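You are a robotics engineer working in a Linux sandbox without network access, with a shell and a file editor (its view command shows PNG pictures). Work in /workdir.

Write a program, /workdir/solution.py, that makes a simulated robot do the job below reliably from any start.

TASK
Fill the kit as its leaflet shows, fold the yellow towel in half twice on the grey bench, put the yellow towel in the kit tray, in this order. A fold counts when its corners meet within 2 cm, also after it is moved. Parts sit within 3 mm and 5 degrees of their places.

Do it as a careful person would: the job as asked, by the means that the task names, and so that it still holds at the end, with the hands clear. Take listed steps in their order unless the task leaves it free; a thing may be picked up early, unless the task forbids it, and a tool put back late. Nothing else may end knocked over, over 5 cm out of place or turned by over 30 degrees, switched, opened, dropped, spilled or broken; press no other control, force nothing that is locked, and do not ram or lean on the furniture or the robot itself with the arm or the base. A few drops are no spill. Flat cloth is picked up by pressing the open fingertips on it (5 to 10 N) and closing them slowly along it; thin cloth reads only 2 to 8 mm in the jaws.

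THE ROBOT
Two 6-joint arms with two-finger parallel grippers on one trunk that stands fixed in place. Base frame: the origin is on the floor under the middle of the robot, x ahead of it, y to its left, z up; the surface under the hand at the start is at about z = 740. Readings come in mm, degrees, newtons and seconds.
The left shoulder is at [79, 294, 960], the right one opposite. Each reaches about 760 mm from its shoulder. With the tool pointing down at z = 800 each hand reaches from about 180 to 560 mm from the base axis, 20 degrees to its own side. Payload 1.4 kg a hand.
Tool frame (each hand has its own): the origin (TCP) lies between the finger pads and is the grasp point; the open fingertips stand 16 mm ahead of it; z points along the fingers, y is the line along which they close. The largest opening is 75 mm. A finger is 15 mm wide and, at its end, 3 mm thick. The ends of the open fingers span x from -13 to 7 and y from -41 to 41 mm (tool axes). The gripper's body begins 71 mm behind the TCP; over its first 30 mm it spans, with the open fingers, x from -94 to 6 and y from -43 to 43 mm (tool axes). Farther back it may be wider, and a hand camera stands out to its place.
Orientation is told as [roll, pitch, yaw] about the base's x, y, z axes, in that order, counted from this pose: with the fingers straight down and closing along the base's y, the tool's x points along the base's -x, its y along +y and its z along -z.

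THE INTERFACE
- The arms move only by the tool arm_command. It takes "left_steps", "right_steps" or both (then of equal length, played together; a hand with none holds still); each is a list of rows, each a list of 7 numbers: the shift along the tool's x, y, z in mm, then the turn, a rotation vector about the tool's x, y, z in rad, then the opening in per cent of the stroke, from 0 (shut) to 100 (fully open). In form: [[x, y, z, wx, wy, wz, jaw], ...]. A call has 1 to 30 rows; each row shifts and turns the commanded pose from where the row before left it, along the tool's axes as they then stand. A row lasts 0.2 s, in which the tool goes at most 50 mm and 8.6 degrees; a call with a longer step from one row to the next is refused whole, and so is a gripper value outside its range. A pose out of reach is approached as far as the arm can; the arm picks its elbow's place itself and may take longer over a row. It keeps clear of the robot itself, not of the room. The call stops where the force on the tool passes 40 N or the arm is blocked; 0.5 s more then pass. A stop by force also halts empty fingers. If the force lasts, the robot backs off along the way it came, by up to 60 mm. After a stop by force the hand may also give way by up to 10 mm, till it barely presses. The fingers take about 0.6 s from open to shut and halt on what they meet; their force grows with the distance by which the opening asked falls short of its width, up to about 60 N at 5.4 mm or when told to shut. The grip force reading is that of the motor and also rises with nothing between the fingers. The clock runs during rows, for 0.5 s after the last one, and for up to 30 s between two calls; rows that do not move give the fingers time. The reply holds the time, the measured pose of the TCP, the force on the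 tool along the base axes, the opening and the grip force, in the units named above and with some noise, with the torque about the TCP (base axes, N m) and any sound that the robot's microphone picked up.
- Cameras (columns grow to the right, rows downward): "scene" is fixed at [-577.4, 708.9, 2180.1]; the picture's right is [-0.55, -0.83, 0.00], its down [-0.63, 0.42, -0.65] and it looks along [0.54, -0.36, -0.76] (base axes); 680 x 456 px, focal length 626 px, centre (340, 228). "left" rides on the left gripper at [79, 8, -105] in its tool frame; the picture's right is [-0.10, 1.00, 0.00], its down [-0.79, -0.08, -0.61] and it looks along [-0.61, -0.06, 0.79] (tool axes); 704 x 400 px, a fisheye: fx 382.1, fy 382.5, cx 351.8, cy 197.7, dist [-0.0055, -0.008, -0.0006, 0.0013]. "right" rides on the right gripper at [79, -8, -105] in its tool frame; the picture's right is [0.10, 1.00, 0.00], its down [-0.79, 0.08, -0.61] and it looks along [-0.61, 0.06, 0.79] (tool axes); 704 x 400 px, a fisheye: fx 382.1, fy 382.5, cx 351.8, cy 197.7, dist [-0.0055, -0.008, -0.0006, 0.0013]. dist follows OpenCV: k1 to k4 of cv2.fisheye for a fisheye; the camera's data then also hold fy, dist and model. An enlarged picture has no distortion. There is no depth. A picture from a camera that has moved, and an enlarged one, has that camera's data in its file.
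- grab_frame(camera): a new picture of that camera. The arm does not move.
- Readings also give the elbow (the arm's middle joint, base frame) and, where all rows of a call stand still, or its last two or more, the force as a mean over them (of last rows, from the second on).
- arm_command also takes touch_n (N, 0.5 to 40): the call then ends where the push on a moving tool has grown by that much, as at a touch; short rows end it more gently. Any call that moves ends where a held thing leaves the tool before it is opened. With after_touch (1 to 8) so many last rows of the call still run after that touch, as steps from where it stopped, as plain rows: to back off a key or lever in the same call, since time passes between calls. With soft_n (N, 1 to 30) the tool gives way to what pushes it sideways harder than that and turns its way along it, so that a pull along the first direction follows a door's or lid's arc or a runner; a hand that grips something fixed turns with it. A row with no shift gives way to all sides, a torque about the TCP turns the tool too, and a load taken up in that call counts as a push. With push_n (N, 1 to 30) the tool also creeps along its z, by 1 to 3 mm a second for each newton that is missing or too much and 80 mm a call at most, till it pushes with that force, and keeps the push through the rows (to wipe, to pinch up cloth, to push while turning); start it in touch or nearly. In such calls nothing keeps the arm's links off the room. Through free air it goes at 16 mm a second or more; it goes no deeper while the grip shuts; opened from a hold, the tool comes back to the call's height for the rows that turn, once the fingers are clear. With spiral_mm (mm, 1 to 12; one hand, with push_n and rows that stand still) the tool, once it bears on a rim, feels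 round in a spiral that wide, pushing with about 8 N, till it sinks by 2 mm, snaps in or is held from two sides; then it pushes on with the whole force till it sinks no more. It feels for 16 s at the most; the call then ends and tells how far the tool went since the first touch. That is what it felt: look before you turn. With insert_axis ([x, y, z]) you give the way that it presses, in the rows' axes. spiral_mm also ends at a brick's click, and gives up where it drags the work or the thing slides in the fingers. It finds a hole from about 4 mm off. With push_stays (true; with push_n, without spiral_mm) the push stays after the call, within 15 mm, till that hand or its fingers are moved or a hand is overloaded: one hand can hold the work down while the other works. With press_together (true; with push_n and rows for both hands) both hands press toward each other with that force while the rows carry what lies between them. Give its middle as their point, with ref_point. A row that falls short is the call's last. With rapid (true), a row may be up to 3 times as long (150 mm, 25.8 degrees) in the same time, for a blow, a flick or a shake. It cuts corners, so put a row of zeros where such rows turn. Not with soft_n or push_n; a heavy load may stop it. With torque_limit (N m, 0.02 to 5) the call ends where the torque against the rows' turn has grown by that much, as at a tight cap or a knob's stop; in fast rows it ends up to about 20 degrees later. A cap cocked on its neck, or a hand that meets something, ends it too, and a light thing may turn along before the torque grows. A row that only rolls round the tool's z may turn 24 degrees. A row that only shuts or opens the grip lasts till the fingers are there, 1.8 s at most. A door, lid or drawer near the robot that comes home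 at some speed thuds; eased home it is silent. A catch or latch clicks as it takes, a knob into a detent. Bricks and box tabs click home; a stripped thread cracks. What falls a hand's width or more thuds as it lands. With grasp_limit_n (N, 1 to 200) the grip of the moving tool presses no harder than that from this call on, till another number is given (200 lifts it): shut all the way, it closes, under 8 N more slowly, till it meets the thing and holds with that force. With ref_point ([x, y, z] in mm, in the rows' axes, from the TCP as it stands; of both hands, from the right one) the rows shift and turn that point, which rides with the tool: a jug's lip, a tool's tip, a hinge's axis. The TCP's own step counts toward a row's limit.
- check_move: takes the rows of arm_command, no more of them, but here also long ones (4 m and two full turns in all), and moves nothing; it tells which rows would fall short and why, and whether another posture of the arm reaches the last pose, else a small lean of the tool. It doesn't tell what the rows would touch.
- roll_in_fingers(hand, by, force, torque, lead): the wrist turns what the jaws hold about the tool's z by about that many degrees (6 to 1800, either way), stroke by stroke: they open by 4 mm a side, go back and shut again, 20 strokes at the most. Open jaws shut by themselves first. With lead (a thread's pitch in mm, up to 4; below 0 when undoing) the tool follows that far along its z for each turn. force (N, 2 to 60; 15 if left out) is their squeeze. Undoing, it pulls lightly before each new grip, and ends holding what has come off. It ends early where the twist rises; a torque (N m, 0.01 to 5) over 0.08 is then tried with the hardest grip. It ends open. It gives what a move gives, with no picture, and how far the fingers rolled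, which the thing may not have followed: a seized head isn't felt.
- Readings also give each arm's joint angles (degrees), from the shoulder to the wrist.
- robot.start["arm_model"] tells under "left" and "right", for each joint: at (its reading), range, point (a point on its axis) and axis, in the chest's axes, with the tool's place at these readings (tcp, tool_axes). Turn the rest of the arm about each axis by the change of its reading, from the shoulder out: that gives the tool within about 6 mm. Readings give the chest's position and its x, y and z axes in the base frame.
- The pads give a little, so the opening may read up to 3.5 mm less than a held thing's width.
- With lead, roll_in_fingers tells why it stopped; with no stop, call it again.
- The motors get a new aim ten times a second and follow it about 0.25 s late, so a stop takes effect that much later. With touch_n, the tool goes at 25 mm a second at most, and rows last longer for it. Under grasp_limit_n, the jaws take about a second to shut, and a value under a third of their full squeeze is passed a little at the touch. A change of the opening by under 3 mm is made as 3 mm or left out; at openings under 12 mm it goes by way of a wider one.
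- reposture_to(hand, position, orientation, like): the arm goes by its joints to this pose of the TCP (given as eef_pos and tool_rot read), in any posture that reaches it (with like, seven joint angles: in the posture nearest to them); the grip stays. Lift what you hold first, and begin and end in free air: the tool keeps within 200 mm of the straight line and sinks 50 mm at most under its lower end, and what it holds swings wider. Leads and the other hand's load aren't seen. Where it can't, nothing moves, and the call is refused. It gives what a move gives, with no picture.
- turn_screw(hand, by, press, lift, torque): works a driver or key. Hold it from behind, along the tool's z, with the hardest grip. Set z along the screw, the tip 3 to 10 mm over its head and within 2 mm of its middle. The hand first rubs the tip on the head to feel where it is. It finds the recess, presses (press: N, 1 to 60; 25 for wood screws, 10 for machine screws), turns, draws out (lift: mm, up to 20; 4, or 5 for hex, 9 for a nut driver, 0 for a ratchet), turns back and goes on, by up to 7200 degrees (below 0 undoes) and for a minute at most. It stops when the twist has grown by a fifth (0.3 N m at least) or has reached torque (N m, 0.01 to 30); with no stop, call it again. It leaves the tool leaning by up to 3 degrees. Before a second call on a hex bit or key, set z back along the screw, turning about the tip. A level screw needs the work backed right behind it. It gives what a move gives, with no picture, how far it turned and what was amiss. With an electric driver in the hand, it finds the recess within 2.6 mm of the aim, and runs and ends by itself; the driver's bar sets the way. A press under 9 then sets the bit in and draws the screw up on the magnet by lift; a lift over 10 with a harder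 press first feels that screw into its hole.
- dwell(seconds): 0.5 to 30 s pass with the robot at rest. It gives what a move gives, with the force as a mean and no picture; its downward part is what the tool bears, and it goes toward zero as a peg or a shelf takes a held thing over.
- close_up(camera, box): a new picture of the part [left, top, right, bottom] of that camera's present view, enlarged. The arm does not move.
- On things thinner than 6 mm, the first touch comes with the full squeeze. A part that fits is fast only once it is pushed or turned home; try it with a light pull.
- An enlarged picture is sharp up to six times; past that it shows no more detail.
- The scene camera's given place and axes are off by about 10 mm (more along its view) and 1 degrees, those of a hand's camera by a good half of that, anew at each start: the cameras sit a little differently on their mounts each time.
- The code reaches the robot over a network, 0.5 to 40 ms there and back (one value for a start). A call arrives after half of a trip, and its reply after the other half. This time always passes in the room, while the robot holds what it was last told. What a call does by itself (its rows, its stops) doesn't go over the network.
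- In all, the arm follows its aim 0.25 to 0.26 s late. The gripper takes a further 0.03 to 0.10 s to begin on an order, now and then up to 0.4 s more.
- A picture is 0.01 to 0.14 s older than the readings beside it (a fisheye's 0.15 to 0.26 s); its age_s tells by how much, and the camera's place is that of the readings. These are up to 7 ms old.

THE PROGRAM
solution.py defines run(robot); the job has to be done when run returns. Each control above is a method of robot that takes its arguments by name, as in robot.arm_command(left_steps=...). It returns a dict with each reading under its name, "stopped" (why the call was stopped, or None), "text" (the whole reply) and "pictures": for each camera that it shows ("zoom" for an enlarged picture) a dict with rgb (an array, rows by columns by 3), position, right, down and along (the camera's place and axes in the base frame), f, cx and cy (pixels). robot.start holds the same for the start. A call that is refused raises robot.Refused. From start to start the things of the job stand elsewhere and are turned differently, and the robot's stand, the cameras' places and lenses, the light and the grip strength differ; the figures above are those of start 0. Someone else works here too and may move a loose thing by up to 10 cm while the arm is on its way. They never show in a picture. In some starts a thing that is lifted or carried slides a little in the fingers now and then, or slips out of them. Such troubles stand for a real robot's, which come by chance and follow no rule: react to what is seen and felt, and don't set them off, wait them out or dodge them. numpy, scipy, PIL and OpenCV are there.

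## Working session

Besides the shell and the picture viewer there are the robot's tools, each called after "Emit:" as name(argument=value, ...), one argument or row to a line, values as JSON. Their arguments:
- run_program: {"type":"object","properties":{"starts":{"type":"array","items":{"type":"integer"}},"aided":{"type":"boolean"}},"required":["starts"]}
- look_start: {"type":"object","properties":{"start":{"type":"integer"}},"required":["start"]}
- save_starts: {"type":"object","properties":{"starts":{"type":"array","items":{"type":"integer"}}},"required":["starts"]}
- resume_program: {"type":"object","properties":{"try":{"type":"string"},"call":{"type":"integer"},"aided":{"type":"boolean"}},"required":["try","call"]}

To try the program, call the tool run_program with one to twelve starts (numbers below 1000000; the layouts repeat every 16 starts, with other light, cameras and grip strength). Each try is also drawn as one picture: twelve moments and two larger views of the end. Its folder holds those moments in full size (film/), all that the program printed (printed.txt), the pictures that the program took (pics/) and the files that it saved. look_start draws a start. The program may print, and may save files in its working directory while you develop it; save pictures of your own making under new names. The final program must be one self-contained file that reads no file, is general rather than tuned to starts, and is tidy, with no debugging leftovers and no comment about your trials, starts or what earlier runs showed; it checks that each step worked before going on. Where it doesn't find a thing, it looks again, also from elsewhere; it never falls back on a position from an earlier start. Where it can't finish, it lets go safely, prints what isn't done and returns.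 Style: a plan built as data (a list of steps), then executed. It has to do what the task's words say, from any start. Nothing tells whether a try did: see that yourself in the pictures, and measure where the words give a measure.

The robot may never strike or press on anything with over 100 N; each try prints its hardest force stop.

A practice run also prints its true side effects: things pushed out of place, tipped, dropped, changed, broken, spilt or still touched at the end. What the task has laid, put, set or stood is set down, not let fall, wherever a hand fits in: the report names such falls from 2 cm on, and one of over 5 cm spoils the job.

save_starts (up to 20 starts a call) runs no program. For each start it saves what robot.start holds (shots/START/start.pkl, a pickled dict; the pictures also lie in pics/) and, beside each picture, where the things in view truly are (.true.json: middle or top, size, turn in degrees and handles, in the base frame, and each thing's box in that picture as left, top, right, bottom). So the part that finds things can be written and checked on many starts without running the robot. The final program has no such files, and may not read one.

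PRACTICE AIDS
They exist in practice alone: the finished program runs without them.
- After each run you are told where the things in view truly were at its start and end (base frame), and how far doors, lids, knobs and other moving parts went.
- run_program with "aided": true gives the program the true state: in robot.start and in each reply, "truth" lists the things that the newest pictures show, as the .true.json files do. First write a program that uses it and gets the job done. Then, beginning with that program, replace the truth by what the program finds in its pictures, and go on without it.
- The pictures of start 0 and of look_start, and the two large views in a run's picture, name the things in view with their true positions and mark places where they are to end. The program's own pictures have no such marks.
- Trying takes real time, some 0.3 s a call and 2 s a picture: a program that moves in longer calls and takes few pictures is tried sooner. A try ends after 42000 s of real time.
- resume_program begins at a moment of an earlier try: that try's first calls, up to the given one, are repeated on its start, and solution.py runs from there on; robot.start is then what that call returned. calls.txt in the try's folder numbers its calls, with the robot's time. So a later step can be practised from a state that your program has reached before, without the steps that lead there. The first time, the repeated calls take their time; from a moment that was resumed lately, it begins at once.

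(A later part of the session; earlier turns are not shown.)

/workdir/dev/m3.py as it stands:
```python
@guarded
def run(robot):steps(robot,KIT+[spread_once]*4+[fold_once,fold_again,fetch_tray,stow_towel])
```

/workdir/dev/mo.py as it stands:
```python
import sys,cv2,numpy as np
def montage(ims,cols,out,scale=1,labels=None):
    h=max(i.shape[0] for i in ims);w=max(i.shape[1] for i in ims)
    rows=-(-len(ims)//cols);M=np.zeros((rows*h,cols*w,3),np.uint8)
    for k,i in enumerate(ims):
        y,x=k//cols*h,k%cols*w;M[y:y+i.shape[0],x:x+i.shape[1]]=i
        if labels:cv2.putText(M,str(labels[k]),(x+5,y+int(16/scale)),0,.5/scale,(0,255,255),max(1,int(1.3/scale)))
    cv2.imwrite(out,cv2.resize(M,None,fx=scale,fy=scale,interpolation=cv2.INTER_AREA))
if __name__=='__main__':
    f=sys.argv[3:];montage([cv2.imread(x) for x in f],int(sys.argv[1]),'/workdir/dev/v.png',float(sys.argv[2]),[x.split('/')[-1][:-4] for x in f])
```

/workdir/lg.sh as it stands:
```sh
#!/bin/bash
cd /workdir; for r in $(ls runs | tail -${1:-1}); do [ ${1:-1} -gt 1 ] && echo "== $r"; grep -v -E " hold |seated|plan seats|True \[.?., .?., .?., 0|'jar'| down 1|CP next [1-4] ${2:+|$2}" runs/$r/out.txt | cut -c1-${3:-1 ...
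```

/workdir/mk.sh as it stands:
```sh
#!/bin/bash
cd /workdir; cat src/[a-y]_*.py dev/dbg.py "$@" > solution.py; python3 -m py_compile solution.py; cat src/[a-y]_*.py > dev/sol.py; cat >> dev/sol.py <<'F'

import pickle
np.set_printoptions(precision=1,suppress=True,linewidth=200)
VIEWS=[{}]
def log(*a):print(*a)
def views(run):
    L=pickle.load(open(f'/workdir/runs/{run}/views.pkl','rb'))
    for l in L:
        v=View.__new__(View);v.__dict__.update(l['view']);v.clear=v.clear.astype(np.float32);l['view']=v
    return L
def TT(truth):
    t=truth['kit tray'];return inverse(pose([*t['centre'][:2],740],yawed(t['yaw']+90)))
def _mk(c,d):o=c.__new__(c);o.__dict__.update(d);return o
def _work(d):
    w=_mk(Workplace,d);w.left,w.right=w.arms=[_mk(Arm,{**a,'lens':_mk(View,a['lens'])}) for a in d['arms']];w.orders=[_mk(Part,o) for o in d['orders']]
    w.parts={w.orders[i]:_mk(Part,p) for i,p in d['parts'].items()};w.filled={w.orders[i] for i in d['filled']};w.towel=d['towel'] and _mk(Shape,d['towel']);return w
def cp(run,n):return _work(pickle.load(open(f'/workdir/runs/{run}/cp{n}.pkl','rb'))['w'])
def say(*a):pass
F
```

```bash
cd /workdir; cat src/i_fold.py
```

```text
# ---------------------------------------------------------------- folding the towel

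def folding_place(work):
    """The middle of the stretch of bench that both hands reach best."""
    between = (work.left.shoulder + work.right.shoulder)[:2] / 2
    near = max(BENCH[0, 0] + 45, between[0] + 205)
    return np.array([near + TOWEL_SIDE / 2, max(between[1], 50)])


def slide_tray(work, goal):
    """Take the tray by its side wall and slide it to this pose."""
    arm, wall = work.right, np.array([-15, TRAY_WALL / 2 - TRAY_HALF[1], 11])
    work.park(work.left)
    for _ in range(4):
        refind_tray(work, arm)
        distance, angle = gap(work.tray, goal)
        if distance < 12 and angle < 5:
            return
        leans = np.arange(-20, 45, 4)
        grips = tip_pose(wall, hand_axes(0, leans))
        room = np.min([hand_room(work, arm, tray @ grips, 30) for tray in (work.tray, goal)], 0)
        grip = grips[np.argmax(np.minimum(room, 1) - 0.01 * abs(leans))]
        arm.jaw = 30
        work.swing(arm, shifted(work.tray @ grip, 35 * UP))
        work.move({arm: [work.tray @ grip]}, step=10)
        work.set_jaws({arm: 0}, grasp_limit_n=40)
        if arm.width > TRAY_WALL / 3:
            work.move({arm: [goal @ grip]}, step=12, rest=1)
            work.settle({arm: goal @ grip}, 4)
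            work.bear_down([arm], 0)
            work.tray = levelled(arm.tool @ inverse(grip))
        work.set_jaws({arm: 30})
        work.move({arm: [shifted(arm.tool, 50 * UP)]}, step=15)
    raise Failure("the tray would not slide")


def make_room(work):
    """Slide the tray to the right, out of the way of the towel."""
    y = np.clip(folding_place(work)[1] - 400, BENCH[0, 1] + TRAY_HALF[1] + 25, 0)
    slide_tray(work, pose([0, y, 0]))


def corner_doubt(corner):
    """How unlike one of the towel's own corners this corner of its outline is."""
    return abs(corner[1] - 88) / (15 if corner[1] > 88 else 30)


def trail_out(work):
    """Lift the towel by one corner and trail it out across the bench."""
    middle = folding_place(work)
    for place, _, inward in sorted(work.towel.corners(), key=lambda c: corner_doubt(c) + work.random.uniform()):
        tools = plan_pinch(work, [place + 16 * toward(inward)], inward, 40)
        if tools:
            break
    else:
        raise Failure("no corner of the towel can be reached")
    log('trail', place, inward, [a.hand for a in tools])
    pinch(work, tools, 50)
    hanger = Hanger(work, tools, 90)
    hanger.go([at_height(hanger.frame, 150)])
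    end = pose(raised(middle + [-40, -110]), yawed(90))
    hanger.lay(end, 1.3 * TOWEL_SIDE)
    see_towel(work, apply(end, raised(grid([-20, -130], [460, 130], 30)).reshape(-1, 3)))


def hang_out(work, tools):
    """Lift the towel by two spots of its rim, stretch it and lay it down toward the robot."""
    middle = folding_place(work)
    pinch(work, tools, 50)
    hanger = Hanger(work, tools, 0)
    hanger.go([at_height(hanger.frame, 120), pose(raised(middle + [60, 0], TOWEL_SIDE + 30))])
    if hanger.loaded:
        hanger.tighten()
    end = pose(raised(middle + [15 - TOWEL_SIDE / 2, 0]))
    hanger.lay(end, TOWEL_SIDE - 25, work.leaflet_room(end[:3, 3]) / np.cos(np.radians(LEAFLET_LEAN)) - 15)
    see_towel(work, middle + grid([-180, -180], [180, 180], 30).reshape(-1, 2))


def edge_grips(work):
    """Pinches at the two corners of the outline that most likely span one of the towel's edges, or None."""
    shape, pairs = work.towel, []
    for first, second in itertools.permutations(shape.corners(), 2):
        span, along = length(second[0] - first[0]), unit(second[0] - first[0])
        bulge = -((shape.points - first[0]) @ left_of(along)).min()
        doubt = (min(corner_doubt(first), 3) + min(corner_doubt(second), 3)
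                 + abs(span - TOWEL_SIDE + 8) / 30 + bulge / 20)
        if span > 0.7 * TOWEL_SIDE:
            places = [first[0] + 24 * along + 14 * left_of(along), second[0] - 24 * along + 14 * left_of(along)]
            pairs.append((doubt, places, heading(along) + 90))
    for doubt, places, axis in sorted(pairs, key=lambda pair: pair[0]):
        tools = plan_pinch(work, places, axis, 30) if doubt < 8 else None
        log('pair', doubt, places, tools is not None)
        if tools:
            return tools
    return None


def is_flat(shape):
    _, size, stray = shape.rectangle()
    log('shape', round(shape.area / TOWEL_SIDE ** 2, 2), size, stray, [(c[0].round(), round(c[1])) for c in shape.corners()])
    return size.min() > 0.93 * TOWEL_SIDE and stray < 16


def find_towel(work):
    see_towel(work, grid([-170, 170], [150, 550], 30).reshape(-1, 2))


def spread_once(work):
    if is_flat(work.towel):
        return
    tools = edge_grips(work) if work.towel.area > 0.36 * TOWEL_SIDE ** 2 or length(np.ptp(work.towel.points, axis=0)) > 400 else None
    if tools:
        hang_out(work, tools)
    else:
        trail_out(work)


def loading_place(work):
    """Where the tray stands while the towel is laid into it."""
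    y = folding_place(work)[1] - 85
    return pose([0, y if y > 30 else 0, 0])


def fold(work, crease, size, end):
    """Pinch up the towel along the y axis of the frame `crease`, and lay it down doubled at `end`."""
    places = apply(crease, np.outer([-1, 1], [0, size[1] / 2 - 32, 0]))
    tools = plan_pinch(work, places, heading(crease[:3, 0]))
    if tools is None:
        raise Failure("the towel's middle line cannot be reached")
    log('fold', size, places, [(a.hand, round(heading(-t[:3, 0])), round(np.degrees(np.arccos(-t[2, 2])))) for a, t in tools.items()])
    pinch(work, tools, 56)
    hanger = Hanger(work, tools, heading(end[:3, 0]))
    hanger.widen(6)
    hanger.go([at_height(hanger.frame, size[0] / 2 + 15)], 18)
    hanger.lay(end, size[0] / 2 - 18)
    is_flat(see_towel(work, apply(end, raised(grid([-40, -size[1] / 2 - 20], size / 2 + 20, 30)).reshape(-1, 3))))


def fold_once(work):
    frame, size, _ = work.towel.rectangle()
    fold(work, frame @ twist([0, 0, 0, 0, 0, 90]), size[::-1], pose(raised(folding_place(work) + [0, -65]), yawed(90)))


def fold_again(work):
    frame, size, _ = work.towel.rectangle()
    fold(work, frame, size, pose([folding_place(work)[0] - 85, loading_place(work)[1, 3] + 220, 0]))


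def fetch_tray(work):
    slide_tray(work, loading_place(work))


def stow_towel(work):
    frame, size, _ = work.towel.rectangle()
    places = apply(frame, [[14 - size[0] / 2, side * (size[1] / 2 - 32), 0] for side in (-1, 1)])
    tools = plan_pinch(work, places, heading(frame[:3, 0]))
    pinch(work, tools, 50)
    hanger = Hanger(work, tools, 0)
    hanger.widen(4)
    end = work.tray @ pose([-5, 0, TRAY_FLOOR])
    hanger.go([hanger.frame @ pose([60, 0, 90]), hanger.frame @ pose([110, 0, 190]), end @ pose([135, 0, 185])], 18)
    hanger.lay(end, size[0] - 35, 140)
    work.park(work.right)
    work.face(work.left, apply(work.tray, raised(grid([-50, -100], [160, 100], 50)).reshape(-1, 3)), within=600)
    work.tag = 'end'
    work.look(work.left)
    say(work, 'end')
```

```bash
cd /workdir; cat src/b_tray.py src/c_cell.py
```

```text
# ---------------------------------------------------------------- the tray

TRAY_HALF = np.array([166.0, 114.0])
TRAY_RIM, TRAY_FLOOR, TRAY_WALL = 26.0, 5.0, 6.0
FOAM_TOP, FOAM_END = 17.0, -58.0
FOAM_MIDDLE, FOAM_HALF = np.array([-109.0, 0.0, FOAM_TOP]), np.array([51.0, 108.0])
BAY_MIDDLE = np.array([54.0, 0.0, TRAY_FLOOR])
PART_HEIGHT = 40.0
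HALF_WIDTH = {"jar": 17.0, "stamp": 14.0}
POCKET_PLAY = 1.0
POCKETS = ([("jar", np.array([-85.0, y])) for y in (64, 0, -64)]
           + [("stamp", np.array([-136.0, y])) for y in (78, 26, -26, -78)])


def section(kind, count=20):
    """Points round a jar's or a stamp's section of half width 1, with their outward normals."""
    if kind == "jar":
        points = toward(np.arange(count) * 360 / count)
        return points, points
    normals = np.repeat(toward(np.arange(4) * 90), count // 4, 0)
    return normals + np.tile(np.linspace(-0.75, 0.75, count // 4), 4)[:, None] * left_of(normals), normals


def straight_edge(first, last, z, bright_side):
    count = int(length(np.subtract(last, first)) / 6)
    return np.c_[raised(np.linspace(first, last, count), z), np.tile(raised(bright_side), (count, 1))]


def tray_edges(eye, taken):
    """The tray's edges that `eye` sees past the parts in the pockets `taken`.

    Each row holds a point and the direction of the edge's brighter side.
    """
    (x, y), (inner_x, inner_y) = TRAY_HALF, TRAY_HALF - TRAY_WALL
    lines = [([-inner_x, 4 - inner_y], [-inner_x, inner_y - 4], [-1, 0]),
             ([FOAM_END, 4 - inner_y], [FOAM_END, inner_y - 4], [1, 0])]
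    if inner_x - eye[0] > eye[2] / 4:
        lines.append(([inner_x, 6 - inner_y], [inner_x, inner_y - 6], [1, 0]))
    for side in (-1, 1):
        lines += [([4 - x, side * y], [x - 4, side * y], [0, -side]),
                  ([side * x, 4 - y], [side * x, y - 4], [-side, 0]),
                  ([4 - inner_x, side * inner_y], [FOAM_END - 4, side * inner_y], [0, side])]
        if inner_y - side * eye[1] > eye[2] / 4:
            lines.append(([FOAM_END + 15, side * inner_y], [inner_x - 8, side * inner_y], [0, side]))
    edges = [straight_edge(first, last, TRAY_RIM, bright) for first, last, bright in lines]
    for kind, middle in POCKETS:
        half = HALF_WIDTH[kind] + POCKET_PLAY
        shape, normals = section(kind)
        points = middle + half * shape
        for z, other in ((FOAM_TOP, TRAY_FLOOR), (TRAY_FLOOR, FOAM_TOP)):
            slope = (eye[:2] - points) / (eye[2] - z)
            past = np.linalg.norm(points + slope * (other - z) - middle, 2 if kind == "jar" else np.inf, axis=1)
            rim = points + slope * (TRAY_RIM - z)
            seen = (past < half - 0.3) & (abs(rim - FOAM_MIDDLE[:2]) < FOAM_HALF - 2).all(1)
            edges.append(np.c_[raised(points, z), raised(-normals)][seen])
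    edges = np.vstack(edges)
    for middle, z in itertools.product(taken, np.linspace(FOAM_TOP, TRAY_FLOOR + PART_HEIGHT, 3)):
        sight = eye - edges[:, :3]
        edges = edges[length(edges[:, :2] + sight[:, :2] * (z - edges[:, 2:3]) / sight[:, 2:] - middle) > 22]
    return edges


def edge_normals(view, frame, edges):
    """Pixels of the edge points and the direction across each edge in the picture."""
    points, sides = edges[:, :3], edges[:, 3:6]
    along = edges[:, 6:9] if edges.shape[1] > 6 else np.cross(sides, UP)
    pixels, ahead, aside = (view.project(apply(frame, points + 0.5 * step)) for step in (0, along, sides))
    across = unit(left_of(ahead - pixels))
    return pixels, across * np.sign(np.sum(across * (aside - pixels), 1))[:, None]


def seek_edges(image, clear, pixels, across, reach):
    """Offset of the strongest rise near each pixel (of the strongest change, in a colour image)."""
    offsets = np.arange(-reach - 1, reach + 1.01, 0.5)
    places = pixels[:, None] + offsets[:, None] * across[:, None]
    values = sample(image, places)
    rise, offsets = values[:, 2:] - values[:, :-2], offsets[1:-1]
    rise = length(rise) if rise.ndim == 3 else rise
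    peak = np.argmax((rise * np.exp(-0.5 * (offsets / reach) ** 2))[:, 1:-1], 1) + 1
    strength = rise[np.arange(len(peak)), peak]
    weights = np.clip(rise - 0.4 * strength[:, None], 0, None) * (abs(offsets - offsets[peak, None]) < 2.1)
    visible = sample(clear, places).min(1) > 0.99
    return weights @ offsets / (weights.sum(1) + 1e-9), visible & (strength > 5), visible


def fit_edges(view, image, frame, model, reaches, freedom, close=0.8):
    """Move `frame` till the model's edges lie on those of the image.

    `freedom` tells how far each shift and turn of the frame may be expected to go. Returns the
    frame, the number of edge points that fit within `close` pixels and their share of those in view.
    """
    guess, change = frame, np.zeros(6)
    stiffness = np.diag(0.1 / np.maximum(freedom, 1e-4) ** 2)
    for reach in reaches:
        edges = model(apply(inverse(frame), view.eye))
        pixels, across = edge_normals(view, frame, edges)
        offsets, found, visible = seek_edges(image, view.clear, pixels, across, reach)
        if found.sum() < 12:
            return guess, 0, 0.0
        points, across, aims = edges[found, :3], across[found], (pixels + across * offsets[:, None])[found]
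        for _ in range(3):
            trials = [guess @ twist(change + step) for step in np.vstack([np.zeros(6), 0.01 * np.eye(6)])]
            misses = np.sum((aims - view.project(apply_each(np.array(trials), points))) * across, -1)
            slopes, miss = (misses[0] - misses[1:]) / 0.01, misses[0]
            weighted = slopes / (1 + (4 * miss / reach) ** 2)
            change += np.linalg.solve(weighted @ slopes.T + stiffness, weighted @ miss - stiffness @ change)
        frame = guess @ twist(change)
    fitting = int(np.sum(abs(miss) < close))
    return frame, fitting, fitting / visible.sum()


def brightness(rgb):
    return cv2.GaussianBlur(rgb[..., :2].mean(-1).astype(np.float32), (0, 0), 0.7)


def track_tray(view, guess, reaches, taken=(), freedom=(30, 30, 30, 6, 6, 6)):
    """The tray's pose in this picture, or None if it isn't near the guess."""
    frame, fitting, share = fit_edges(view, brightness(view.rgb), guess, lambda eye: tray_edges(eye, taken),
                                      reaches, freedom)
    view.dbg = (fitting, round(share, 2))
    return frame if fitting > 90 and share > 0.62 or fitting > 45 and share > 0.85 else None


def tray_template(yaw, step, taken):
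    """The dark foam with its pale rim and pockets, from above."""
    points = grid([-140, -140], [140, 140], step) @ yawed(yaw)[:2, :2] + FOAM_MIDDLE[:2]
    off = abs(points - FOAM_MIDDLE[:2]) - FOAM_HALF
    inside, pale = off.max(-1) < TRAY_WALL, off.max(-1) > 0
    for kind, middle in POCKETS:
        pale |= length(points - middle) < HALF_WIDTH[kind]
    for middle in taken:
        inside &= length(points - middle) > 22
    template = inside * (pale - pale[inside].mean())
    return template.astype(np.float32), inside.astype(np.float32)


def search_tray(view, taken=(), step=5.0):
    """The tray's pose from anywhere in this picture, or None."""
    points = raised(grid(view.eye[:2] - 550, view.eye[:2] + 550, step), FOAM_TOP)
    colours, seen = view.colours(points)
    if not seen.any():
        return None
    plan = brightness(np.where(seen[..., None], colours, np.median(colours[seen])))
    matches = []
    for yaw in range(0, 360, 6):
        template, inside = tray_template(yaw, step, taken)
        mean, square = (cv2.filter2D(plan ** power, -1, inside / inside.sum()) for power in (1, 2))
        score = cv2.filter2D(plan, -1, template) / np.sqrt(np.maximum(square - mean ** 2, 0) + 200)
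        best = np.unravel_index(np.argmax(score), score.shape)
        matches.append((score[best], pose(points[best], yawed(yaw)) @ pose(-FOAM_MIDDLE)))
    matches.sort(key=lambda match: -match[0])
    for (_, guess), first in itertools.product(matches[:5], (8, 16)):
        frame = track_tray(view, guess, (first, first, 8, 6, 4, 3, 2, 2), taken)
        if frame is not None:
            return frame
    return None


# ---------------------------------------------------------------- the workplace

BENCH = np.array([[-200.0, -440.0], [420.0, 800.0]])
LEAFLET_LEAN, LEAFLET_HEIGHT = 30.0, 275.0


class Workplace(Rig):
    """The robot together with what it knows of the bench."""

    def __init__(self, robot):
        super().__init__(robot)
        self.tray = np.eye(4)
        self.leaflet = None
        self.orders = []
        self.parts = {}
        self.filled = set()
        self.towel = None
        self.random = np.random.default_rng(0)

    @property
    def taken(self):
        return [order.place for order in self.filled]

    def leaflet_room(self, points):
        """Distance of points from the leaflet; till it is found, from all the space behind the tray."""
        if self.leaflet is None:
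            return TRAY_HALF[0] + 0.25 * points[..., 2] - points[..., 0]
        foot, half_width = self.leaflet
        x, y, z = np.moveaxis(apply(inverse(foot), points), -1, 0)
        lean = np.radians(LEAFLET_LEAN)
        return outside(z * np.sin(lean) - x * np.cos(lean), abs(y) - half_width, z - LEAFLET_HEIGHT)

    def tray_room(self, points):
        x, y, z = np.moveaxis(apply(inverse(self.tray), points), -1, 0)
        beyond = outside(abs(x) - TRAY_HALF[0], abs(y) - TRAY_HALF[1])
        walls = np.minimum(abs(beyond + TRAY_WALL / 2), abs(x - FOAM_END - TRAY_WALL / 2)) - TRAY_WALL / 2
        return np.min([outside(beyond, z - TRAY_FLOOR), outside(beyond, x - FOAM_END, z - FOAM_TOP),
                       outside(np.maximum(beyond, walls), z - TRAY_RIM)], 0)

    def drawn_in(self, arm, bearing, z=200.0):
        return pose(raised(arm.shoulder[:2] + 300 * toward(bearing), z), hand_axes(bearing))

    def route(self, arm, goal, floor):
        """A way to the pose through free air above `floor`, with the hand drawn in if need be."""
        first, last = (at_height(tool, max(tool[2, 3], floor)) for tool in (arm.tool, goal))
        bearings = [arm.bearing(tool[:3, 3]) for tool in (first, last)]
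        near, far = (self.drawn_in(arm, bearing, floor + 20) for bearing in bearings)
        high = [self.drawn_in(arm, bearing) for bearing in bearings]
        routes = []
        for detour in ([], [near], [far], high[:1], high[1:], high):
            path = arm.joint_path([first, *detour, last])
            path[:, 2, 3] = np.maximum(path[:, 2, 3], floor)
            room = np.minimum(self.leaflet_room(apply_each(path, arm.outline(arm.width))).min(1) - 45,
                              arm.body_room(path) - 5)
            routes.append((np.maximum(-room, 0).max() + 4 * len(routes), [first, *path, goal]))
        return min(routes, key=lambda route: route[0])[1]

    def swing(self, arm, goal, floor=110.0):
        """Go to a pose through free air; returns whether the hand got there."""
        for extra in (0, 0, 50):
            self.move({arm: self.route(arm, goal, floor + extra)}, rest=2)
            if gap(arm.tool, goal)[0] < 14:
                return True
            log('RESYNC', gap(arm.tool, goal))
            arm.forget_command()
        return False

    def park(self, arm):
        """Fold the arm away to its own side."""
        goal = self.drawn_in(arm, heading(arm.stand[:3, 0]) + (65 if arm is self.left else -65), 220)
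        if gap(arm.tool, goal)[0] > 40:
            self.swing(arm, goal)

    def lookouts(self, arm, count=30000):
        """A random choice of tool poses in free air from which the camera can look round."""
        bearing = np.radians(self.random.uniform(-110, 110, count))
        reach, z = self.random.uniform(170, 620, count), self.random.uniform(110, 400, count)
        places = np.c_[arm.pivot[:2] + reach[:, None] * toward(np.degrees(bearing)), BENCH_HEIGHT + z]
        wrists = self.random.uniform([-65, -45, -110], [20, 45, 110], (count, 3))
        axes = turn(bearing[:, None] * UP) @ Rotation.from_euler("YXZ", wrists, degrees=True).as_matrix()
        tools = arm.stand @ pose(places, axes @ FINGERS_DOWN)
        tools = tools[arm.slack(tools) > 5]
        points = apply_each(tools, arm.outline(arm.width))
        free = (points[..., 2] > 90) & (self.leaflet_room(points) > 45)
        return tools[free.all(1) & (arm.body_room(tools) > 35)]

    @staticmethod
    def in_sight(arm, tools, points, border=12):
        """For each tool pose, which of the points its camera would have in plain view."""
        lens = arm.lens
        lens.frame, lens.clear = arm.mount, np.ones_like(lens.clear)
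        for hull in gripper_hulls(arm.width):
            lens.hide(hull, border + 8)
        pixels = lens.pixels(apply_each(inverse(tools @ arm.mount), points))
        inside = ((pixels > border) & (pixels < lens.size - border)).all(-1)
        columns, rows = np.moveaxis(np.clip(pixels, 0, lens.size - 1).astype(int), -1, 0)
        return inside & (lens.clear[rows, columns] > 0)

    def face(self, arm, points, border=20, within=400, normal=UP, steepness=0.7):
        """Take the camera to where it sees most of the points well; returns which it sees."""
        tools = self.lookouts(arm)
        sight = (tools @ arm.mount)[:, None, :3, 3] - points
        squareness = unit(sight) @ normal
        seen = self.in_sight(arm, tools, points, border) & (length(sight) < within) & (squareness > steepness)
        effort = length(arm.angles_for(tools) - arm.angles_for(arm.tool))
        best = np.argmax((seen * (1 + squareness)).mean(1) - 0.02 * effort)
        if seen[best].any():
            self.swing(arm, tools[best])
        return seen[best]

    def survey(self, arm, points, most, **wishes):
        """Pictures that between them show the points."""
        for _ in range(most):
            seen = self.face(arm, points, **wishes)
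            if seen.any():
                yield self.look(arm)
            if seen.all() or not seen.any():
                return
            points = points[~seen]


def find_tray(work):
    """Look round for the tray, and found the bench frame on it."""
    work.set_jaws({arm: 0 for arm in work.arms})
    work.park(work.left)
    arm = work.right
    for reach, bearing in itertools.product((260, 350), (30, -10, 55, -45)):
        place = raised(arm.shoulder[:2] + reach * toward(bearing), 230)
        work.move({arm: arm.joint_path([arm.tool, pose(place, hand_axes(bearing - 25))])}, rest=2)
        view = work.look(arm)
        tray = search_tray(view)
        if tray is not None:
            arm.calibrate([(view.read_frame, inverse(tray) @ view.frame)])
            work.left.rough_stand = arm.rough_stand
            work.left.set_errors(work.left.errors)
            return
    raise Failure("the kit tray is nowhere to be seen")


def foam_marks(work):
    return apply(work.tray, raised(grid([-160, -108], [-52, 108], 27), FOAM_TOP)).reshape(-1, 3)


def calibrate_arm(work, hand, wanted=10):
    """Learn the arm's errors by looking at the tray from many postures."""
    arm, other = work.arms if hand == "left" else work.arms[::-1]
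    work.park(other)
    marks = foam_marks(work)
    sightings, visited = [], [arm.angles_for(arm.tool)]
    for _ in range(3 * wanted):
        tools = work.lookouts(arm)
        sight = (tools @ arm.mount)[:, :3, 3] - marks.mean(0)
        tools = tools[(length(sight) < 400) & (unit(sight)[:, 2] > 0.7)]
        tools = tools[np.argsort(-work.in_sight(arm, tools, marks, 20).mean(1), kind="stable")[:60]]
        angles = arm.angles_for(tools)
        novelty = length((angles[:, None] - visited) * [2, 1, 1, 1, 1.5, 0.7]).min(1)
        visited.append(angles[np.argmax(novelty)])
        work.swing(arm, tools[np.argmax(novelty)])
        view = work.look(arm)
        tray = track_tray(view, work.tray, (14, 9, 6, 4, 3, 2, 2)) if sightings else None
        tray = search_tray(view) if tray is None else tray
        if tray is None:
            log('cal lost')
            continue
        sightings.append((view.read_frame, work.tray @ inverse(tray) @ view.frame))
        misfit = arm.calibrate(sightings)
        if misfit.max() > 4:
            log('cal pop', hand, len(sightings), misfit.round(1))
            sightings.pop(int(np.argmax(misfit)))
            arm.calibrate(sightings)
        if len(sightings) == wanted:
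            log('cal', hand, misfit.round(1))
            arm.calibrated = True
            return
    raise Failure(f"the {hand} arm could not be calibrated on the tray")


def refind_tray(work, arm):
    """Look where the tray stands now."""
    for shift in ([0, 0, 0], [0, -90, 0], [0, 90, 0], [90, 0, 0]):
        work.face(arm, foam_marks(work) + shift, border=50, within=450)
        view = work.look(arm)
        tray = track_tray(view, work.tray, (12, 8, 5, 3, 2, 2), work.taken)
        tray = search_tray(view, work.taken) if tray is None else tray
        if tray is not None:
            log('refind', tray[:3, 3], heading(tray[:3, 0]))
            work.tray = levelled(tray)
            return
    raise Failure("the kit tray was lost from sight")
```

```bash
cd /workdir; cat src/f_kit.py; cat dev/vs.py
```

```text
# ---------------------------------------------------------------- filling the kit

GRIP_HEIGHT, PAD_AHEAD, CARRY_HEIGHT = 36.0, 8.0, 54.0
JAW_SPARE = 18.0


def hand_points(arm, opening):
    """The hand's outline, with further points all along the fingers."""
    shares = np.array([0.1, 0.2, 0.35, 0.5, 0.75])[:, None, None]
    fingers = [hull[:4] + shares * (hull[4:] - hull[:4]) for hull in gripper_hulls(opening, 84)[:2]]
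    return np.vstack([arm.outline(opening), *fingers[0], *fingers[1]])


def parts_room(work, points, but):
    """Distance of points from all parts but one."""
    room = np.full(points.shape[:-1], 500.0)
    for order, frame in known_frames(work, but).items():
        x, y, z = np.moveaxis(apply(inverse(frame), points), -1, 0)
        across = [np.hypot(x, y)] if order.kind == "jar" else [abs(x), abs(y)]
        along = np.maximum(z - PART_HEIGHT, -z)
        room = np.minimum(room, outside(*np.subtract(across, HALF_WIDTH[order.kind]), along))
    return room


def hand_merit(work, order, tools, opening):
    """How freely the hand can come down to each pose and rise again; negative where it cannot."""
    arm = work.right
    above = shifted(tools, CARRY_HEIGHT * UP)
    merit = np.min([arm.slack(tools) - 1.5, arm.slack(above) - 1.5,
                    arm.body_room(tools) - 6, arm.body_room(above) - 6], 0)
    shape = hand_points(arm, opening)
    points, margin = apply_each(tools[merit > 0], shape), np.where(shape[:, 2] > -10, 0, 6)
    rooms = [points[..., 2] - margin - 1, work.leaflet_room(points) - 6, parts_room(work, points, order) - 3,
             work.tray_room(points) - margin + 1]
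    merit[merit > 0] = np.minimum(merit[merit > 0], np.min(rooms, (0, 2), initial=8))
    return merit


def grip_pose(yaw, lean, roll=0.0):
    """The hand's pose in the frame of the part that it grips."""
    return pose((GRIP_HEIGHT - PAD_AHEAD) * UP, hand_axes(yaw, lean, roll)) @ pose([0, 0, -PAD_AHEAD])


def grips(work, order, askew, spare):
    """Ways to take a part: the hand's poses, how the part then sits in it, and their merits."""
    part = work.parts[order]
    yaws = np.arange(0, 360, 10) if order.kind == "jar" else np.add.outer(np.arange(0, 360, 90), askew)
    leans = np.arange(-180, 180, 4) if part.fallen else np.arange(-24, 57, 4)
    yaw, lean, roll = (axis.ravel() for axis in np.meshgrid(yaws, leans, np.arange(-12, 13, 4)))
    tools = part.frame @ grip_pose(yaw, lean, roll)
    slew = wrapped(yaw, 90) * (order.kind == "stamp")
    holds = inverse(grip_pose(yaw - slew, lean))
    merit = hand_merit(work, order, tools, 2 * HALF_WIDTH[order.kind] + spare)
    fit = merit > 0
    return tools[fit], holds[fit], (merit - 0.1 * abs(lean) - 0.5 * abs(roll) - 0.3 * abs(slew))[fit]


def seats(work, order):
    """The poses in which a part may sit in its pocket."""
    yaws = np.arange(0, 360, 15) if order.kind == "jar" else np.zeros(1)
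    return work.tray @ order.frame @ pose([0, 0, 0], turn(np.radians(yaws)[:, None] * UP))


def resting_places(work, order):
    """Free places on the bench, within easy reach, where a part can be stood and taken anew."""
    arm = work.right
    points = raised(grid(*BENCH + [[50, 50], [0, -700]], 20), 15).reshape(-1, 3)
    room = np.min([parts_room(work, points, order), work.tray_room(points), work.leaflet_room(points)], 0)
    ease = np.minimum(room, 70) - 0.3 * abs(length(points[:, :2] - arm.shoulder[:2]) - 370)
    chosen = raised(points[room > 40][np.argsort(-ease[room > 40])[:12]])
    return np.array([pose(place, yawed(yaw)) for place in chosen for yaw in range(0, 360, 30)]).reshape(-1, 4, 4)


def lying_places(work, order):
    """Places where a part that cannot be stood up in one go can be laid on its side."""
    sides = np.array([twist([0, 0, HALF_WIDTH[order.kind], 0, 90, 0]) @ pose(-PART_HEIGHT / 2 * UP, yawed(yaw))
                      for yaw in range(0, 360, 90)])
    return (resting_places(work, order)[:, None] @ sides).reshape(-1, 4, 4)


def best_goal(work, order, hold, goals):
    """The one among these poses of a part that is easiest to reach with the part so held, or None."""
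    tools = goals @ inverse(hold)
    merit = hand_merit(work, order, tools, 2 * HALF_WIDTH[order.kind] + 8)
    effort = abs(work.right.angles_for(tools)[:, 5]) + abs(heading(goals[:, :3, 0])) / 100
    top_outward = np.sum(goals[:, :3, 2] * unit(goals[:, :3, 3] - work.right.shoulder) * [1, 1, 0], 1)
    ease = np.where(merit > 0, merit - effort + 10 * top_outward, -np.inf)
    return goals[np.argmax(ease)] if (merit > 0).any() else None


def plan_transfer(work, order, destination, spare):
    """The best grip, hold and goal that take a part to one of the poses that `destination` gives."""
    if work.parts[order].fallen and destination is seats:
        return None
    tools, holds, merits = grips(work, order, [0] if destination is seats else np.arange(-40, 41, 10), spare)
    goals = destination(work, order)
    lowest = apply_each(goals[:4, None] @ inverse(holds), work.right.outline(STROKE / 2))[..., 2].min(-1)
    usable = np.flatnonzero((lowest > 3).any(0))
    for k in usable[np.argsort(-merits[usable])][:150]:
        goal = best_goal(work, order, holds[k], goals)
        if goal is not None:
            return tools[k], holds[k], goal
    return None


def holding(arm, order):
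    return arm.width > 2 * HALF_WIDTH[order.kind] - 6


def seen_hold(view, tool, kind, hold):
    """How the part sits in the hand by this picture; it may have slid or swung in the fingers."""
    frame = fit_part(view, tool, kind, tool @ hold, (9, 1, 14, 0, 21, 0))
    return hold if frame is None else inverse(tool) @ frame


def drawn_back(tool, share=1.0):
    """The pose from which the hand goes in for this grip."""
    return shifted(tool @ pose([0, 0, -24 * share]), 18 * share * UP)


def aim(work, order, tool):
    """Look at the part from just above; returns the corrected grip, or None if the part is elsewhere."""
    arm, expected = work.right, work.parts[order]
    work.tag = 'hover'
    view = work.look(arm)
    noticed = not expected.fallen and order in notice_parts(work, view, expected.place + [[-130], [130]])
    distance, angle = gap(expected.frame, work.parts[order].frame)
    if distance > 8 or angle > 10:
        log('moved', distance, angle)
        return None
    frame = fit_part(view, arm.tool, order.kind, work.parts[order].frame, (14, 12, 14, 0, 0, 0))
    log('take', order.kind, round(heading(order.tint)), expected.place, noticed, view.dbg)
    if frame is None and not noticed:
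        find_parts(work, [order])
        return None
    return shifted(tool, (work.parts[order].frame if frame is None else frame)[:3, 3] - expected.frame[:3, 3])


def take(work, order, tool, spare):
    """Grip the part and lift it; returns whether it is in the hand."""
    arm = work.right
    arm.jaw = 2 * HALF_WIDTH[order.kind] + spare
    work.swing(arm, drawn_back(tool), GRIP_HEIGHT + CARRY_HEIGHT)
    tool = aim(work, order, tool)
    if tool is None:
        return False
    work.move({arm: [drawn_back(tool, 0.65), shifted(tool, 1.5 * UP)]}, step=10, rest=1)
    work.settle({arm: tool}, 3, 2)
    work.set_jaws({arm: 0}, grasp_limit_n=40)
    work.move({arm: [shifted(tool, CARRY_HEIGHT * UP)]}, step=18)
    if holding(arm, order):
        del work.parts[order]
    return holding(arm, order)


def tray_near(work, view):
    """The tray's pose as this picture shows it, if it is still where it was."""
    return track_tray(view, work.tray, (12, 8, 5, 3, 2, 2), work.taken, (10, 10, 3, 1, 1, 3))


def line_up(work, order, hold, seat):
    """Bring the held part just over its pocket; returns how it is held and where the seat is."""
    arm, tray = work.right, work.tray
    for clearance in (22, 18):
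        view = work.look(arm)
        VIEWS[-1].update(hold=hold, kind=order.kind)
        hold = seen_hold(view, arm.tool, order.kind, hold)
        d = view.dbg
        view.hide(body_points(order.kind, arm.tool @ hold, 2), 2)
        tray = tray_near(work, view)
        log('  hold', *d, 'tray', view.dbg)
        if tray is None or not holding(arm, order):
            return hold, None
        work.tray = levelled(tray)
        work.move({arm: [shifted(tray @ seat @ inverse(hold), clearance * UP)]}, step=12, rest=1)
    return hold, tray @ seat


def sink(work, hold, seat):
    """Lower the part into its pocket; if it lands on the foam, try again a little to each side."""
    arm, goal = work.right, seat @ inverse(hold)
    depth = FOAM_TOP - TRAY_FLOOR

    def offset():
        return (inverse(seat) @ arm.tool @ hold)[:3, 3]

    o = []
    for aside in [np.zeros(2), *2.2 * toward(heading(goal[:3, 0]) + np.array([0, 180, 90, 270]))]:
        above = shifted(goal, raised(aside, depth + 4))
        work.move({arm: [above]}, step=4, rest=1)
        work.settle({arm: above}, 1.8, 2)
        work.move({arm: [shifted(arm.aim, raised(0.4 * (above - arm.tool)[:2, 3], -depth - 1))]}, step=4, rest=1)
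        o.append(offset())
        if offset()[2] < depth - 4:
            work.move({arm: [shifted(arm.aim, -5 * UP)]}, step=3, rest=1)
        if offset()[2] < 3:
            log('  down', len(o), *o, offset(), SETTLE[-2:])
            return True
    log('  stuck', *o)
    return False


def is_seated(work, view, order):
    """Whether the picture shows the part down in its pocket, the right way round."""
    tray = tray_near(work, view)
    seat = (work.tray if tray is None else tray) @ order.frame
    for part in parts_in(view, seat[:2, 3] + [[-40], [40]], seat[2, 3]):
        distance, angle = gap(seat, part.turned_like(order).frame)
        log('  seated', view.dbg, round(distance, 1), round(angle, 1), part.dbg)
        if part.is_like(order) and distance < 2.5 and (order.kind == "jar" or angle < 4):
            return True
    return False


def insert(work, order, hold, seat):
    """Put the held part into its pocket, and take it up again as long as it does not sit well."""
    arm, width = work.right, 2 * HALF_WIDTH[order.kind]
    seat = inverse(work.tray) @ seat
    for _ in range(3):
        above = shifted(work.tray @ seat @ inverse(hold), (CARRY_HEIGHT - TRAY_FLOOR) * UP)
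        if not (work.swing(arm, above, GRIP_HEIGHT + CARRY_HEIGHT) and holding(arm, order)):
            break
        work.tag = 'held'
        hold, place = line_up(work, order, hold, seat)
        if place is None:
            refind_tray(work, arm)
        elif sink(work, hold, place):
            goal = arm.tool
            work.move({arm: [goal]})
            work.set_jaws({arm: width + 8})
            work.move({arm: [shifted(goal, 25 * UP)]}, step=9)
            arm.jaw = width + JAW_SPARE
            work.move({arm: [shifted(goal, 55 * UP)]}, rest=2)
            work.filled.add(order)
            work.tag = 'done'
            if is_seated(work, work.look(arm), order):
                return
            work.filled.remove(order)
            work.move({arm: [shifted(goal, 4 * UP)]}, step=12, rest=1)
            work.set_jaws({arm: 0})
    set_down(work, order, hold, best_goal(work, order, hold, resting_places(work, order)))


def set_down(work, order, hold, place):
    """Stand the held part on the bench, and see where it is."""
    arm = work.right
    if holding(arm, order):
        if place is None:
            raise Failure(f"there is no room to set the {order.kind} down")
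        work.swing(arm, shifted(place @ inverse(hold), 22 * UP), GRIP_HEIGHT + CARRY_HEIGHT)
        goal = place @ inverse(seen_hold(work.look(arm), arm.tool, order.kind, hold))
        work.move({arm: [shifted(goal, 8 * UP), shifted(goal, -UP)]}, step=5, rest=1)
        work.set_jaws({arm: 2 * HALF_WIDTH[order.kind] + JAW_SPARE})
        work.move({arm: [shifted(goal, 45 * UP)]}, step=15, rest=2)
        work.tag = 'rest'
        if order in notice_parts(work, work.look(arm), place[:2, 3] + [[-80], [80]]):
            return
    find_parts(work, [order])


def fill_pockets(work, kind):
    """Put all parts of this kind into their pockets, the nearest first."""
    for _ in range(25):
        pending = [order for order in work.parts if order.kind == kind]
        if not pending:
            return
        pending.sort(key=lambda order: length(work.parts[order].place - work.right.shoulder[:2]))
        for destination, spare, order in itertools.product((seats, resting_places, lying_places),
                                                           (JAW_SPARE, JAW_SPARE / 2), pending):
            transfer = plan_transfer(work, order, destination, spare)
            if transfer:
                break
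        else:
            raise Failure(f"no {kind} that is left can be reached")
        tool, hold, goal = transfer
        log('plan', destination.__name__, np.degrees(np.arccos(-tool[2, 2])))
        if take(work, order, tool, spare):
            (insert if destination is seats else set_down)(work, order, hold, goal)
    raise Failure(f"not every {kind} went into its pocket")
from sol import *
from mo import montage
import sys,os,re
R=sorted(os.listdir('../runs'));a=sys.argv[1];ims=[];lab=[]
for r in (R[-int(a):] if a.isdigit() else [x for x in R if re.search(a,x)]):
  G=[]
  for v in views(r):
    if v['tag']!='towel':continue
    G.append(v)
    if 'shape' not in v:continue
    P=v['shape'];c=(P.max(0)+P.min(0))/2;h=max(np.ptp(P,axis=0).max()/2+25,110);k=2*h/400
    cells=raised(c+h-k*np.stack(np.mgrid[:400,:400],-1));im=np.zeros((400,400,3),np.uint8)
    for g in G[::-1]:
      col,seen=g['view'].colours(cells);im[seen]=col[seen][:,::-1]
    px=lambda p:tuple(((c+h-p[:2])/k)[::-1].round().astype(int).tolist())
    for p in P[::2]:cv2.circle(im,px(p),0,(255,0,0),-1)
    if 'yellow towel' in v['truth']:
      T=pickle.load(open('../runs/'+r+'/'+[f for f in os.listdir('../runs/'+r) if f.startswith('cp')][0],'rb'))['T0']
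      for i,p in enumerate(apply(T,v['truth']['yellow towel']['own_corners'])):cv2.circle(im,px(p),4,(255,0,255),1);cv2.putText(im,str(i),px(p),0,.5,(0,0,0),1)
    ims.append(im);lab.append(f"{r[:3]} {v['n']} x{len(G)} {c.round()}");G=[]
s=eval('slice(%s)'%sys.argv[4]) if len(sys.argv)>4 else slice(None)
montage(ims[s],min(len(ims[s]),int(sys.argv[2])),'v.png',float(sys.argv[3]),lab[s])
```

View /workdir/start0/pics/000_scene.png

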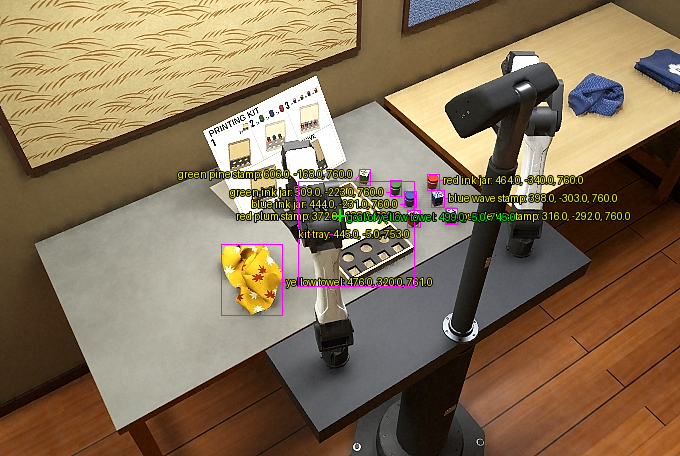

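```bash
cd /workdir; ./mk.sh dev/m3.py; cat dev/ed.py
```

```text
class F:
    def __init__(s,n):
        import glob;s.p=glob.glob(f'/workdir/src/{n}_*.py')[0] if len(n)==1 else '/workdir/'+n;s.t=open(s.p).read()
    def sub(s,a,b,new):
        i=s.t.index(a);j=s.t.index(b,i+1) if b else len(s.t);s.t=s.t[:i]+new+s.t[j:];return s.w()
    def rep(s,a,b):
        assert a in s.t,a;s.t=s.t.replace(a,b);return s.w()
    def w(s):open(s.p,'w').write(s.t);return s
```

Emit:
run_program(
  starts=[14,12],
  aided=true,
)

```text
start 14: the program ran to its end; ended at 606 s after 336 calls; force stops 0; side effects: kit stamp blue is still touched; picture: runs/049_start14/film.png
truly, at the start (base frame, mm): red plum stamp middle [508.0, -364.0, 760.0], turned 20.0 degrees; blue wave stamp middle [716.0, -202.0, 760.0], turned -113.0 degrees; green pine stamp middle [366.0, -326.0, 760.0], turned -123.0 degrees; purple iris stamp middle [332.0, -246.0, 760.0], turned 19.0 degrees; red ink jar middle [454.0, -298.0, 760.0], turned 61.0 degrees; blue ink jar middle [425.0, -220.0, 760.0], turned 34.0 degrees; green ink jar middle [284.0, -323.0, 760.0], turned 16.0 degrees; yellow towel middle [472.0, 237.0, 761.0], its own corners [[501.0, 253.0, 742.0], [480.0, 156.0, 746.0], [487.0, 171.0, 790.0], [400.0, 325.0, 741.0]], 25% lying open; grey bench top [585.0, 130.0, 740.0], turned 90.0 degrees; kit tray top [499.0, -55.0, 745.0], turned 90.0 degrees; kit tray middle [445.0, -55.0, 753.0], turned -90.0 degrees
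truly, at the end (base frame, mm): red plum stamp middle [305.0, 22.0, 765.0], turned -90.0 degrees; blue wave stamp middle [527.0, -249.0, 807.0], turned -20.0 degrees; green pine stamp middle [304.0, -82.0, 765.0], turned -90.0 degrees; purple iris stamp middle [332.0, -246.0, 760.0], turned 19.0 degrees; red ink jar middle [356.0, 8.0, 765.0], turned 137.0 degrees; blue ink jar middle [356.0, -56.0, 765.0], turned 110.0 degrees; green ink jar middle [356.0, -120.0, 765.0], turned 1.0 degrees; yellow towel middle [472.0, 237.0, 761.0], its own corners [[501.0, 253.0, 742.0], [480.0, 156.0, 746.0], [486.0, 171.0, 792.0], [400.0, 325.0, 741.0]], 25% lying open; grey bench top [585.0, 130.0, 740.0], turned 90.0 degrees; kit tray top [495.0, -56.0, 745.0], turned 90.0 degrees; kit tray middle [441.0, -56.0, 753.0], turned -90.0 degrees; kit leaflet middle [743.0, 60.0, 873.0], turned -88.0 degrees

start 12: the program ran to its end; ended at 442 s after 239 calls; force stops 0; side effects: none; picture: runs/049_start12/film.png
truly, at the start (base frame, mm): red plum stamp middle [544.0, -384.0, 760.0], turned -145.0 degrees; blue wave stamp middle [236.0, -366.0, 760.0], turned -152.0 degrees; green pine stamp middle [437.0, -390.0, 760.0], turned 10.0 degrees; purple iris stamp middle [486.0, -334.0, 760.0], turned -20.0 degrees; red ink jar middle [313.0, -261.0, 760.0], turned 162.0 degrees; blue ink jar middle [334.0, -370.0, 760.0], turned -70.0 degrees; green ink jar middle [480.0, -277.0, 760.0], turned 2.0 degrees; yellow towel middle [368.0, 324.0, 759.0], its own corners [[394.0, 341.0, 741.0], [380.0, 239.0, 746.0], [397.0, 271.0, 793.0], [275.0, 432.0, 741.0]], 26% lying open; grey bench top [535.0, 80.0, 740.0], turned 90.0 degrees; kit tray top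 [449.0, -105.0, 745.0], turned 90.0 degrees; kit tray middle [395.0, -105.0, 753.0], turned -90.0 degrees
truly, at the end (base frame, mm): red plum stamp middle [266.0, -317.0, 765.0], turned -91.0 degrees; blue wave stamp middle [265.0, -369.0, 765.0], turned -91.0 degrees; green pine stamp middle [263.0, -421.0, 765.0], turned -91.0 degrees; purple iris stamp middle [262.0, -475.0, 765.0], turned -91.0 degrees; red ink jar middle [316.0, -333.0, 765.0], turned -127.0 degrees; blue ink jar middle [314.0, -396.0, 765.0], turned -86.0 degrees; green ink jar middle [314.0, -462.0, 765.0], turned -45.0 degrees; yellow towel middle [373.0, -1.0, 751.0], its own corners [[341.0, -73.0, 744.0], [342.0, 12.0, 758.0], [321.0, 175.0, 763.0], [380.0, 78.0, 741.0]], 32% lying open; grey bench top [535.0, 80.0, 740.0], turned 90.0 degrees; kit tray top [454.0, -399.0, 745.0], turned 89.0 degrees; kit tray middle [400.0, -398.0, 753.0], turned -91.0 degrees
solution.py:1443: RuntimeWarning: invalid value encountered in arccos
  log('plan', destination.__name__, np.degrees(np.arccos(-tool[2, 2])))
```

```bash
cd /workdir; ./lg.sh 2 'pressed|refind|take '; cd dev; python3 vs.py 2 6 0.6
```

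```text
== 049_start12
150: CP next 5 fill_pockets t 209.4 237
162: CP next 6 make_room t 236.7 271
167: CP next 7 find_towel t 251.6 283
167: shape 0.27 [224.5 145.5] 38.67 [[-133., 430.], 130, [-63., 349.], 121, [1., 335.], 123, [78., 391.], 111, [51., 473.], 132, [-86., 529.], 144, [-132., 529.], 96]
167: trail [-132.3 529.3] -51.17 ['left']
174: shut 2.4, 5 29.8, 207 [[-1, 446, 1], [-15, 344, 6], [-4, 375, 54], [-109, 524, 1]]
176: hung 2.4, 445 29.8, 207 [[-1, 482, 184], [22, 415, 50], [-50, 498, 175], [6, 471, 453]]
181: laid 22.4, 110 29.8, 207 [[91, 270, 8], [-4, 389, 1], [-29, 143, 1], [-24, 0, 4]]
184: CP next 8 spread_once t 288.1 379
184: shape 0.25 [235.2 211.8] 93.75 [[-112., 97.], 145, [-57., 9.], 146, [-19., -31.], 72, [26., -6.], 147, [97., 127.], 156, [131., 173.], 46, [74., 204.], 70, [42., 191.], 92, [41., 145.],
184: trail [42.3 191.5] -48.72 ['left']
189: STOP stopped in row 6 left hand: the held thing left the tool; the commanded pose is now the measured one
191: shut 1.5, 5 29.8, 207 [[80, 256, 3], [1, 384, 1], [-29, 142, 1], [-21, 4, 3]]
193: hung 1.5, 446 29.8, 207 [[-42, 448, 449], [20, 492, 164], [-40, 487, 78], [-2, 456, 235]]
198: laid 21.6, 108 29.8, 207 [[-39, 10, 1], [43, 304, 12], [-56, 375, 2], [-30, 180, 1]]
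201: CP next 9 spread_once t 327.2 481
201: shape 0.09 [75.2 183.7] 37.51 [[-32., 15.], 111, [25., -16.], 53, [38., 70.], 17, [33., 128.], 157, [8., 149.], 75, [-45., 178.], 24]
201: trail [7.8 149.3] -82.82 ['right']
209: shut 21.6, 208 2.4, 7 [[-58, 55, 1], [30, 294, 18], [-57, 369, 2], [-29, 178, 1]]
211: hung 21.6, 208 2.4, 435 [[9, 537, 352], [11, 507, 317], [8, 503, 117], [-12, 424, 135]]
216: laid 21.6, 208 22.3, 116 [[-83, 78, 12], [-26, 145, 16], [-47, 314, 11], [-2, 276, 1]]
220: CP next 10 spread_once t 383.8 608
220: shape 0.31 [122.1 247.4] 55.07 [[-64., 70.], 120, [-4., -28.], 28, [13., 25.], 136, [42., 10.], 78, [101., 156.], 155, [102., 254.], 102, [-36., 305.], 58]
220: trail [41.7 10.] 104.58 ['right']
228: shut 21.6, 207 2.2, 6 [[-88, 61, 1], [-22, 138, 20], [-52, 301, 14], [-5, 274, 1]]
230: hung 21.6, 207 2.0, 437 [[-23, 499, 288], [36, 517, 340], [62, 487, 173], [-34, 439, 169]]
235: laid 21.6, 207 22.1, 115 [[-54, 32, 4], [-53, 117, 18], [-74, 280, 23], [-15, 183, 1]]
239: CP next 11 spread_once t 442.0 735
239: FAILURE the towel's middle line cannot be reached
239: real time 735
== 049_start14
118:  down 2 [1.5 2.6 11.1] [0.3 -0.5 1.8] [0.1 -0.2 -0.1] [3.0, 1.2]
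179: plan resting_places 48.50
187: RESYNC 16.23, 3.39
194: RESYNC 17.17, 3.93
198: fallen [88.5 -193.2 20.] 0.74 [82.8, -193.3, 14.], [1., 0., 0.]
219: plan resting_places 47.99
227: fallen [15.7 -188.1 20.] 0.66 [3.4, -187. , 25.], [0., 0., 1.]
227: plan resting_places 0.0
251: fallen [-33.8 -390.8 20.] 0.68 [-31.4, -391.8, 25.], [0., 0., 1.]
251: plan resting_places 0.0
286: plan resting_places 48.12
325:  down 3 [-1.4 -0. 10.5] [-2.8 0.3 10.6] [0.6 -0.4 2.3] [0.7 -0.4 -0.8] [5.2, 1.2]
330: plan lying_places 1.99
^^^^^^^^^^^^^^^^^^^^^^^^^^^^^^^^^^^^^^
  File "solution.py", line 430, in move
    return self.play({arm: arm.rows_through(path + path[-1:] * rest, arm.jaw) for arm, path in fine.items()},
           ~~~~~~~~~^^^^^^^^^^^^^^^^^^^^^^^^^^^^^^^^^^^^^^^^^^^^^^^^^^^^^^^^^^^^^^^^^^^^^^^^^^^^^^^^^^^^^^^^^
                     **options)
                     ^^^^^^^^^^
  File "solution.py", line 409, in play
    reply = self.call("arm_command", **steps, **options)
  File "solution.py", line 1889, in _dcall
    r=_call(self,control,**k);Rig.n+=1;self.last=r
  File "solution.py", line 398, in call
    reply = getattr(self.robot, control)(**arguments)
           ~~~~~~~~~~~~^^
Refused: row 1 steps farther than a row can; nothing moved
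335: real time 663
```

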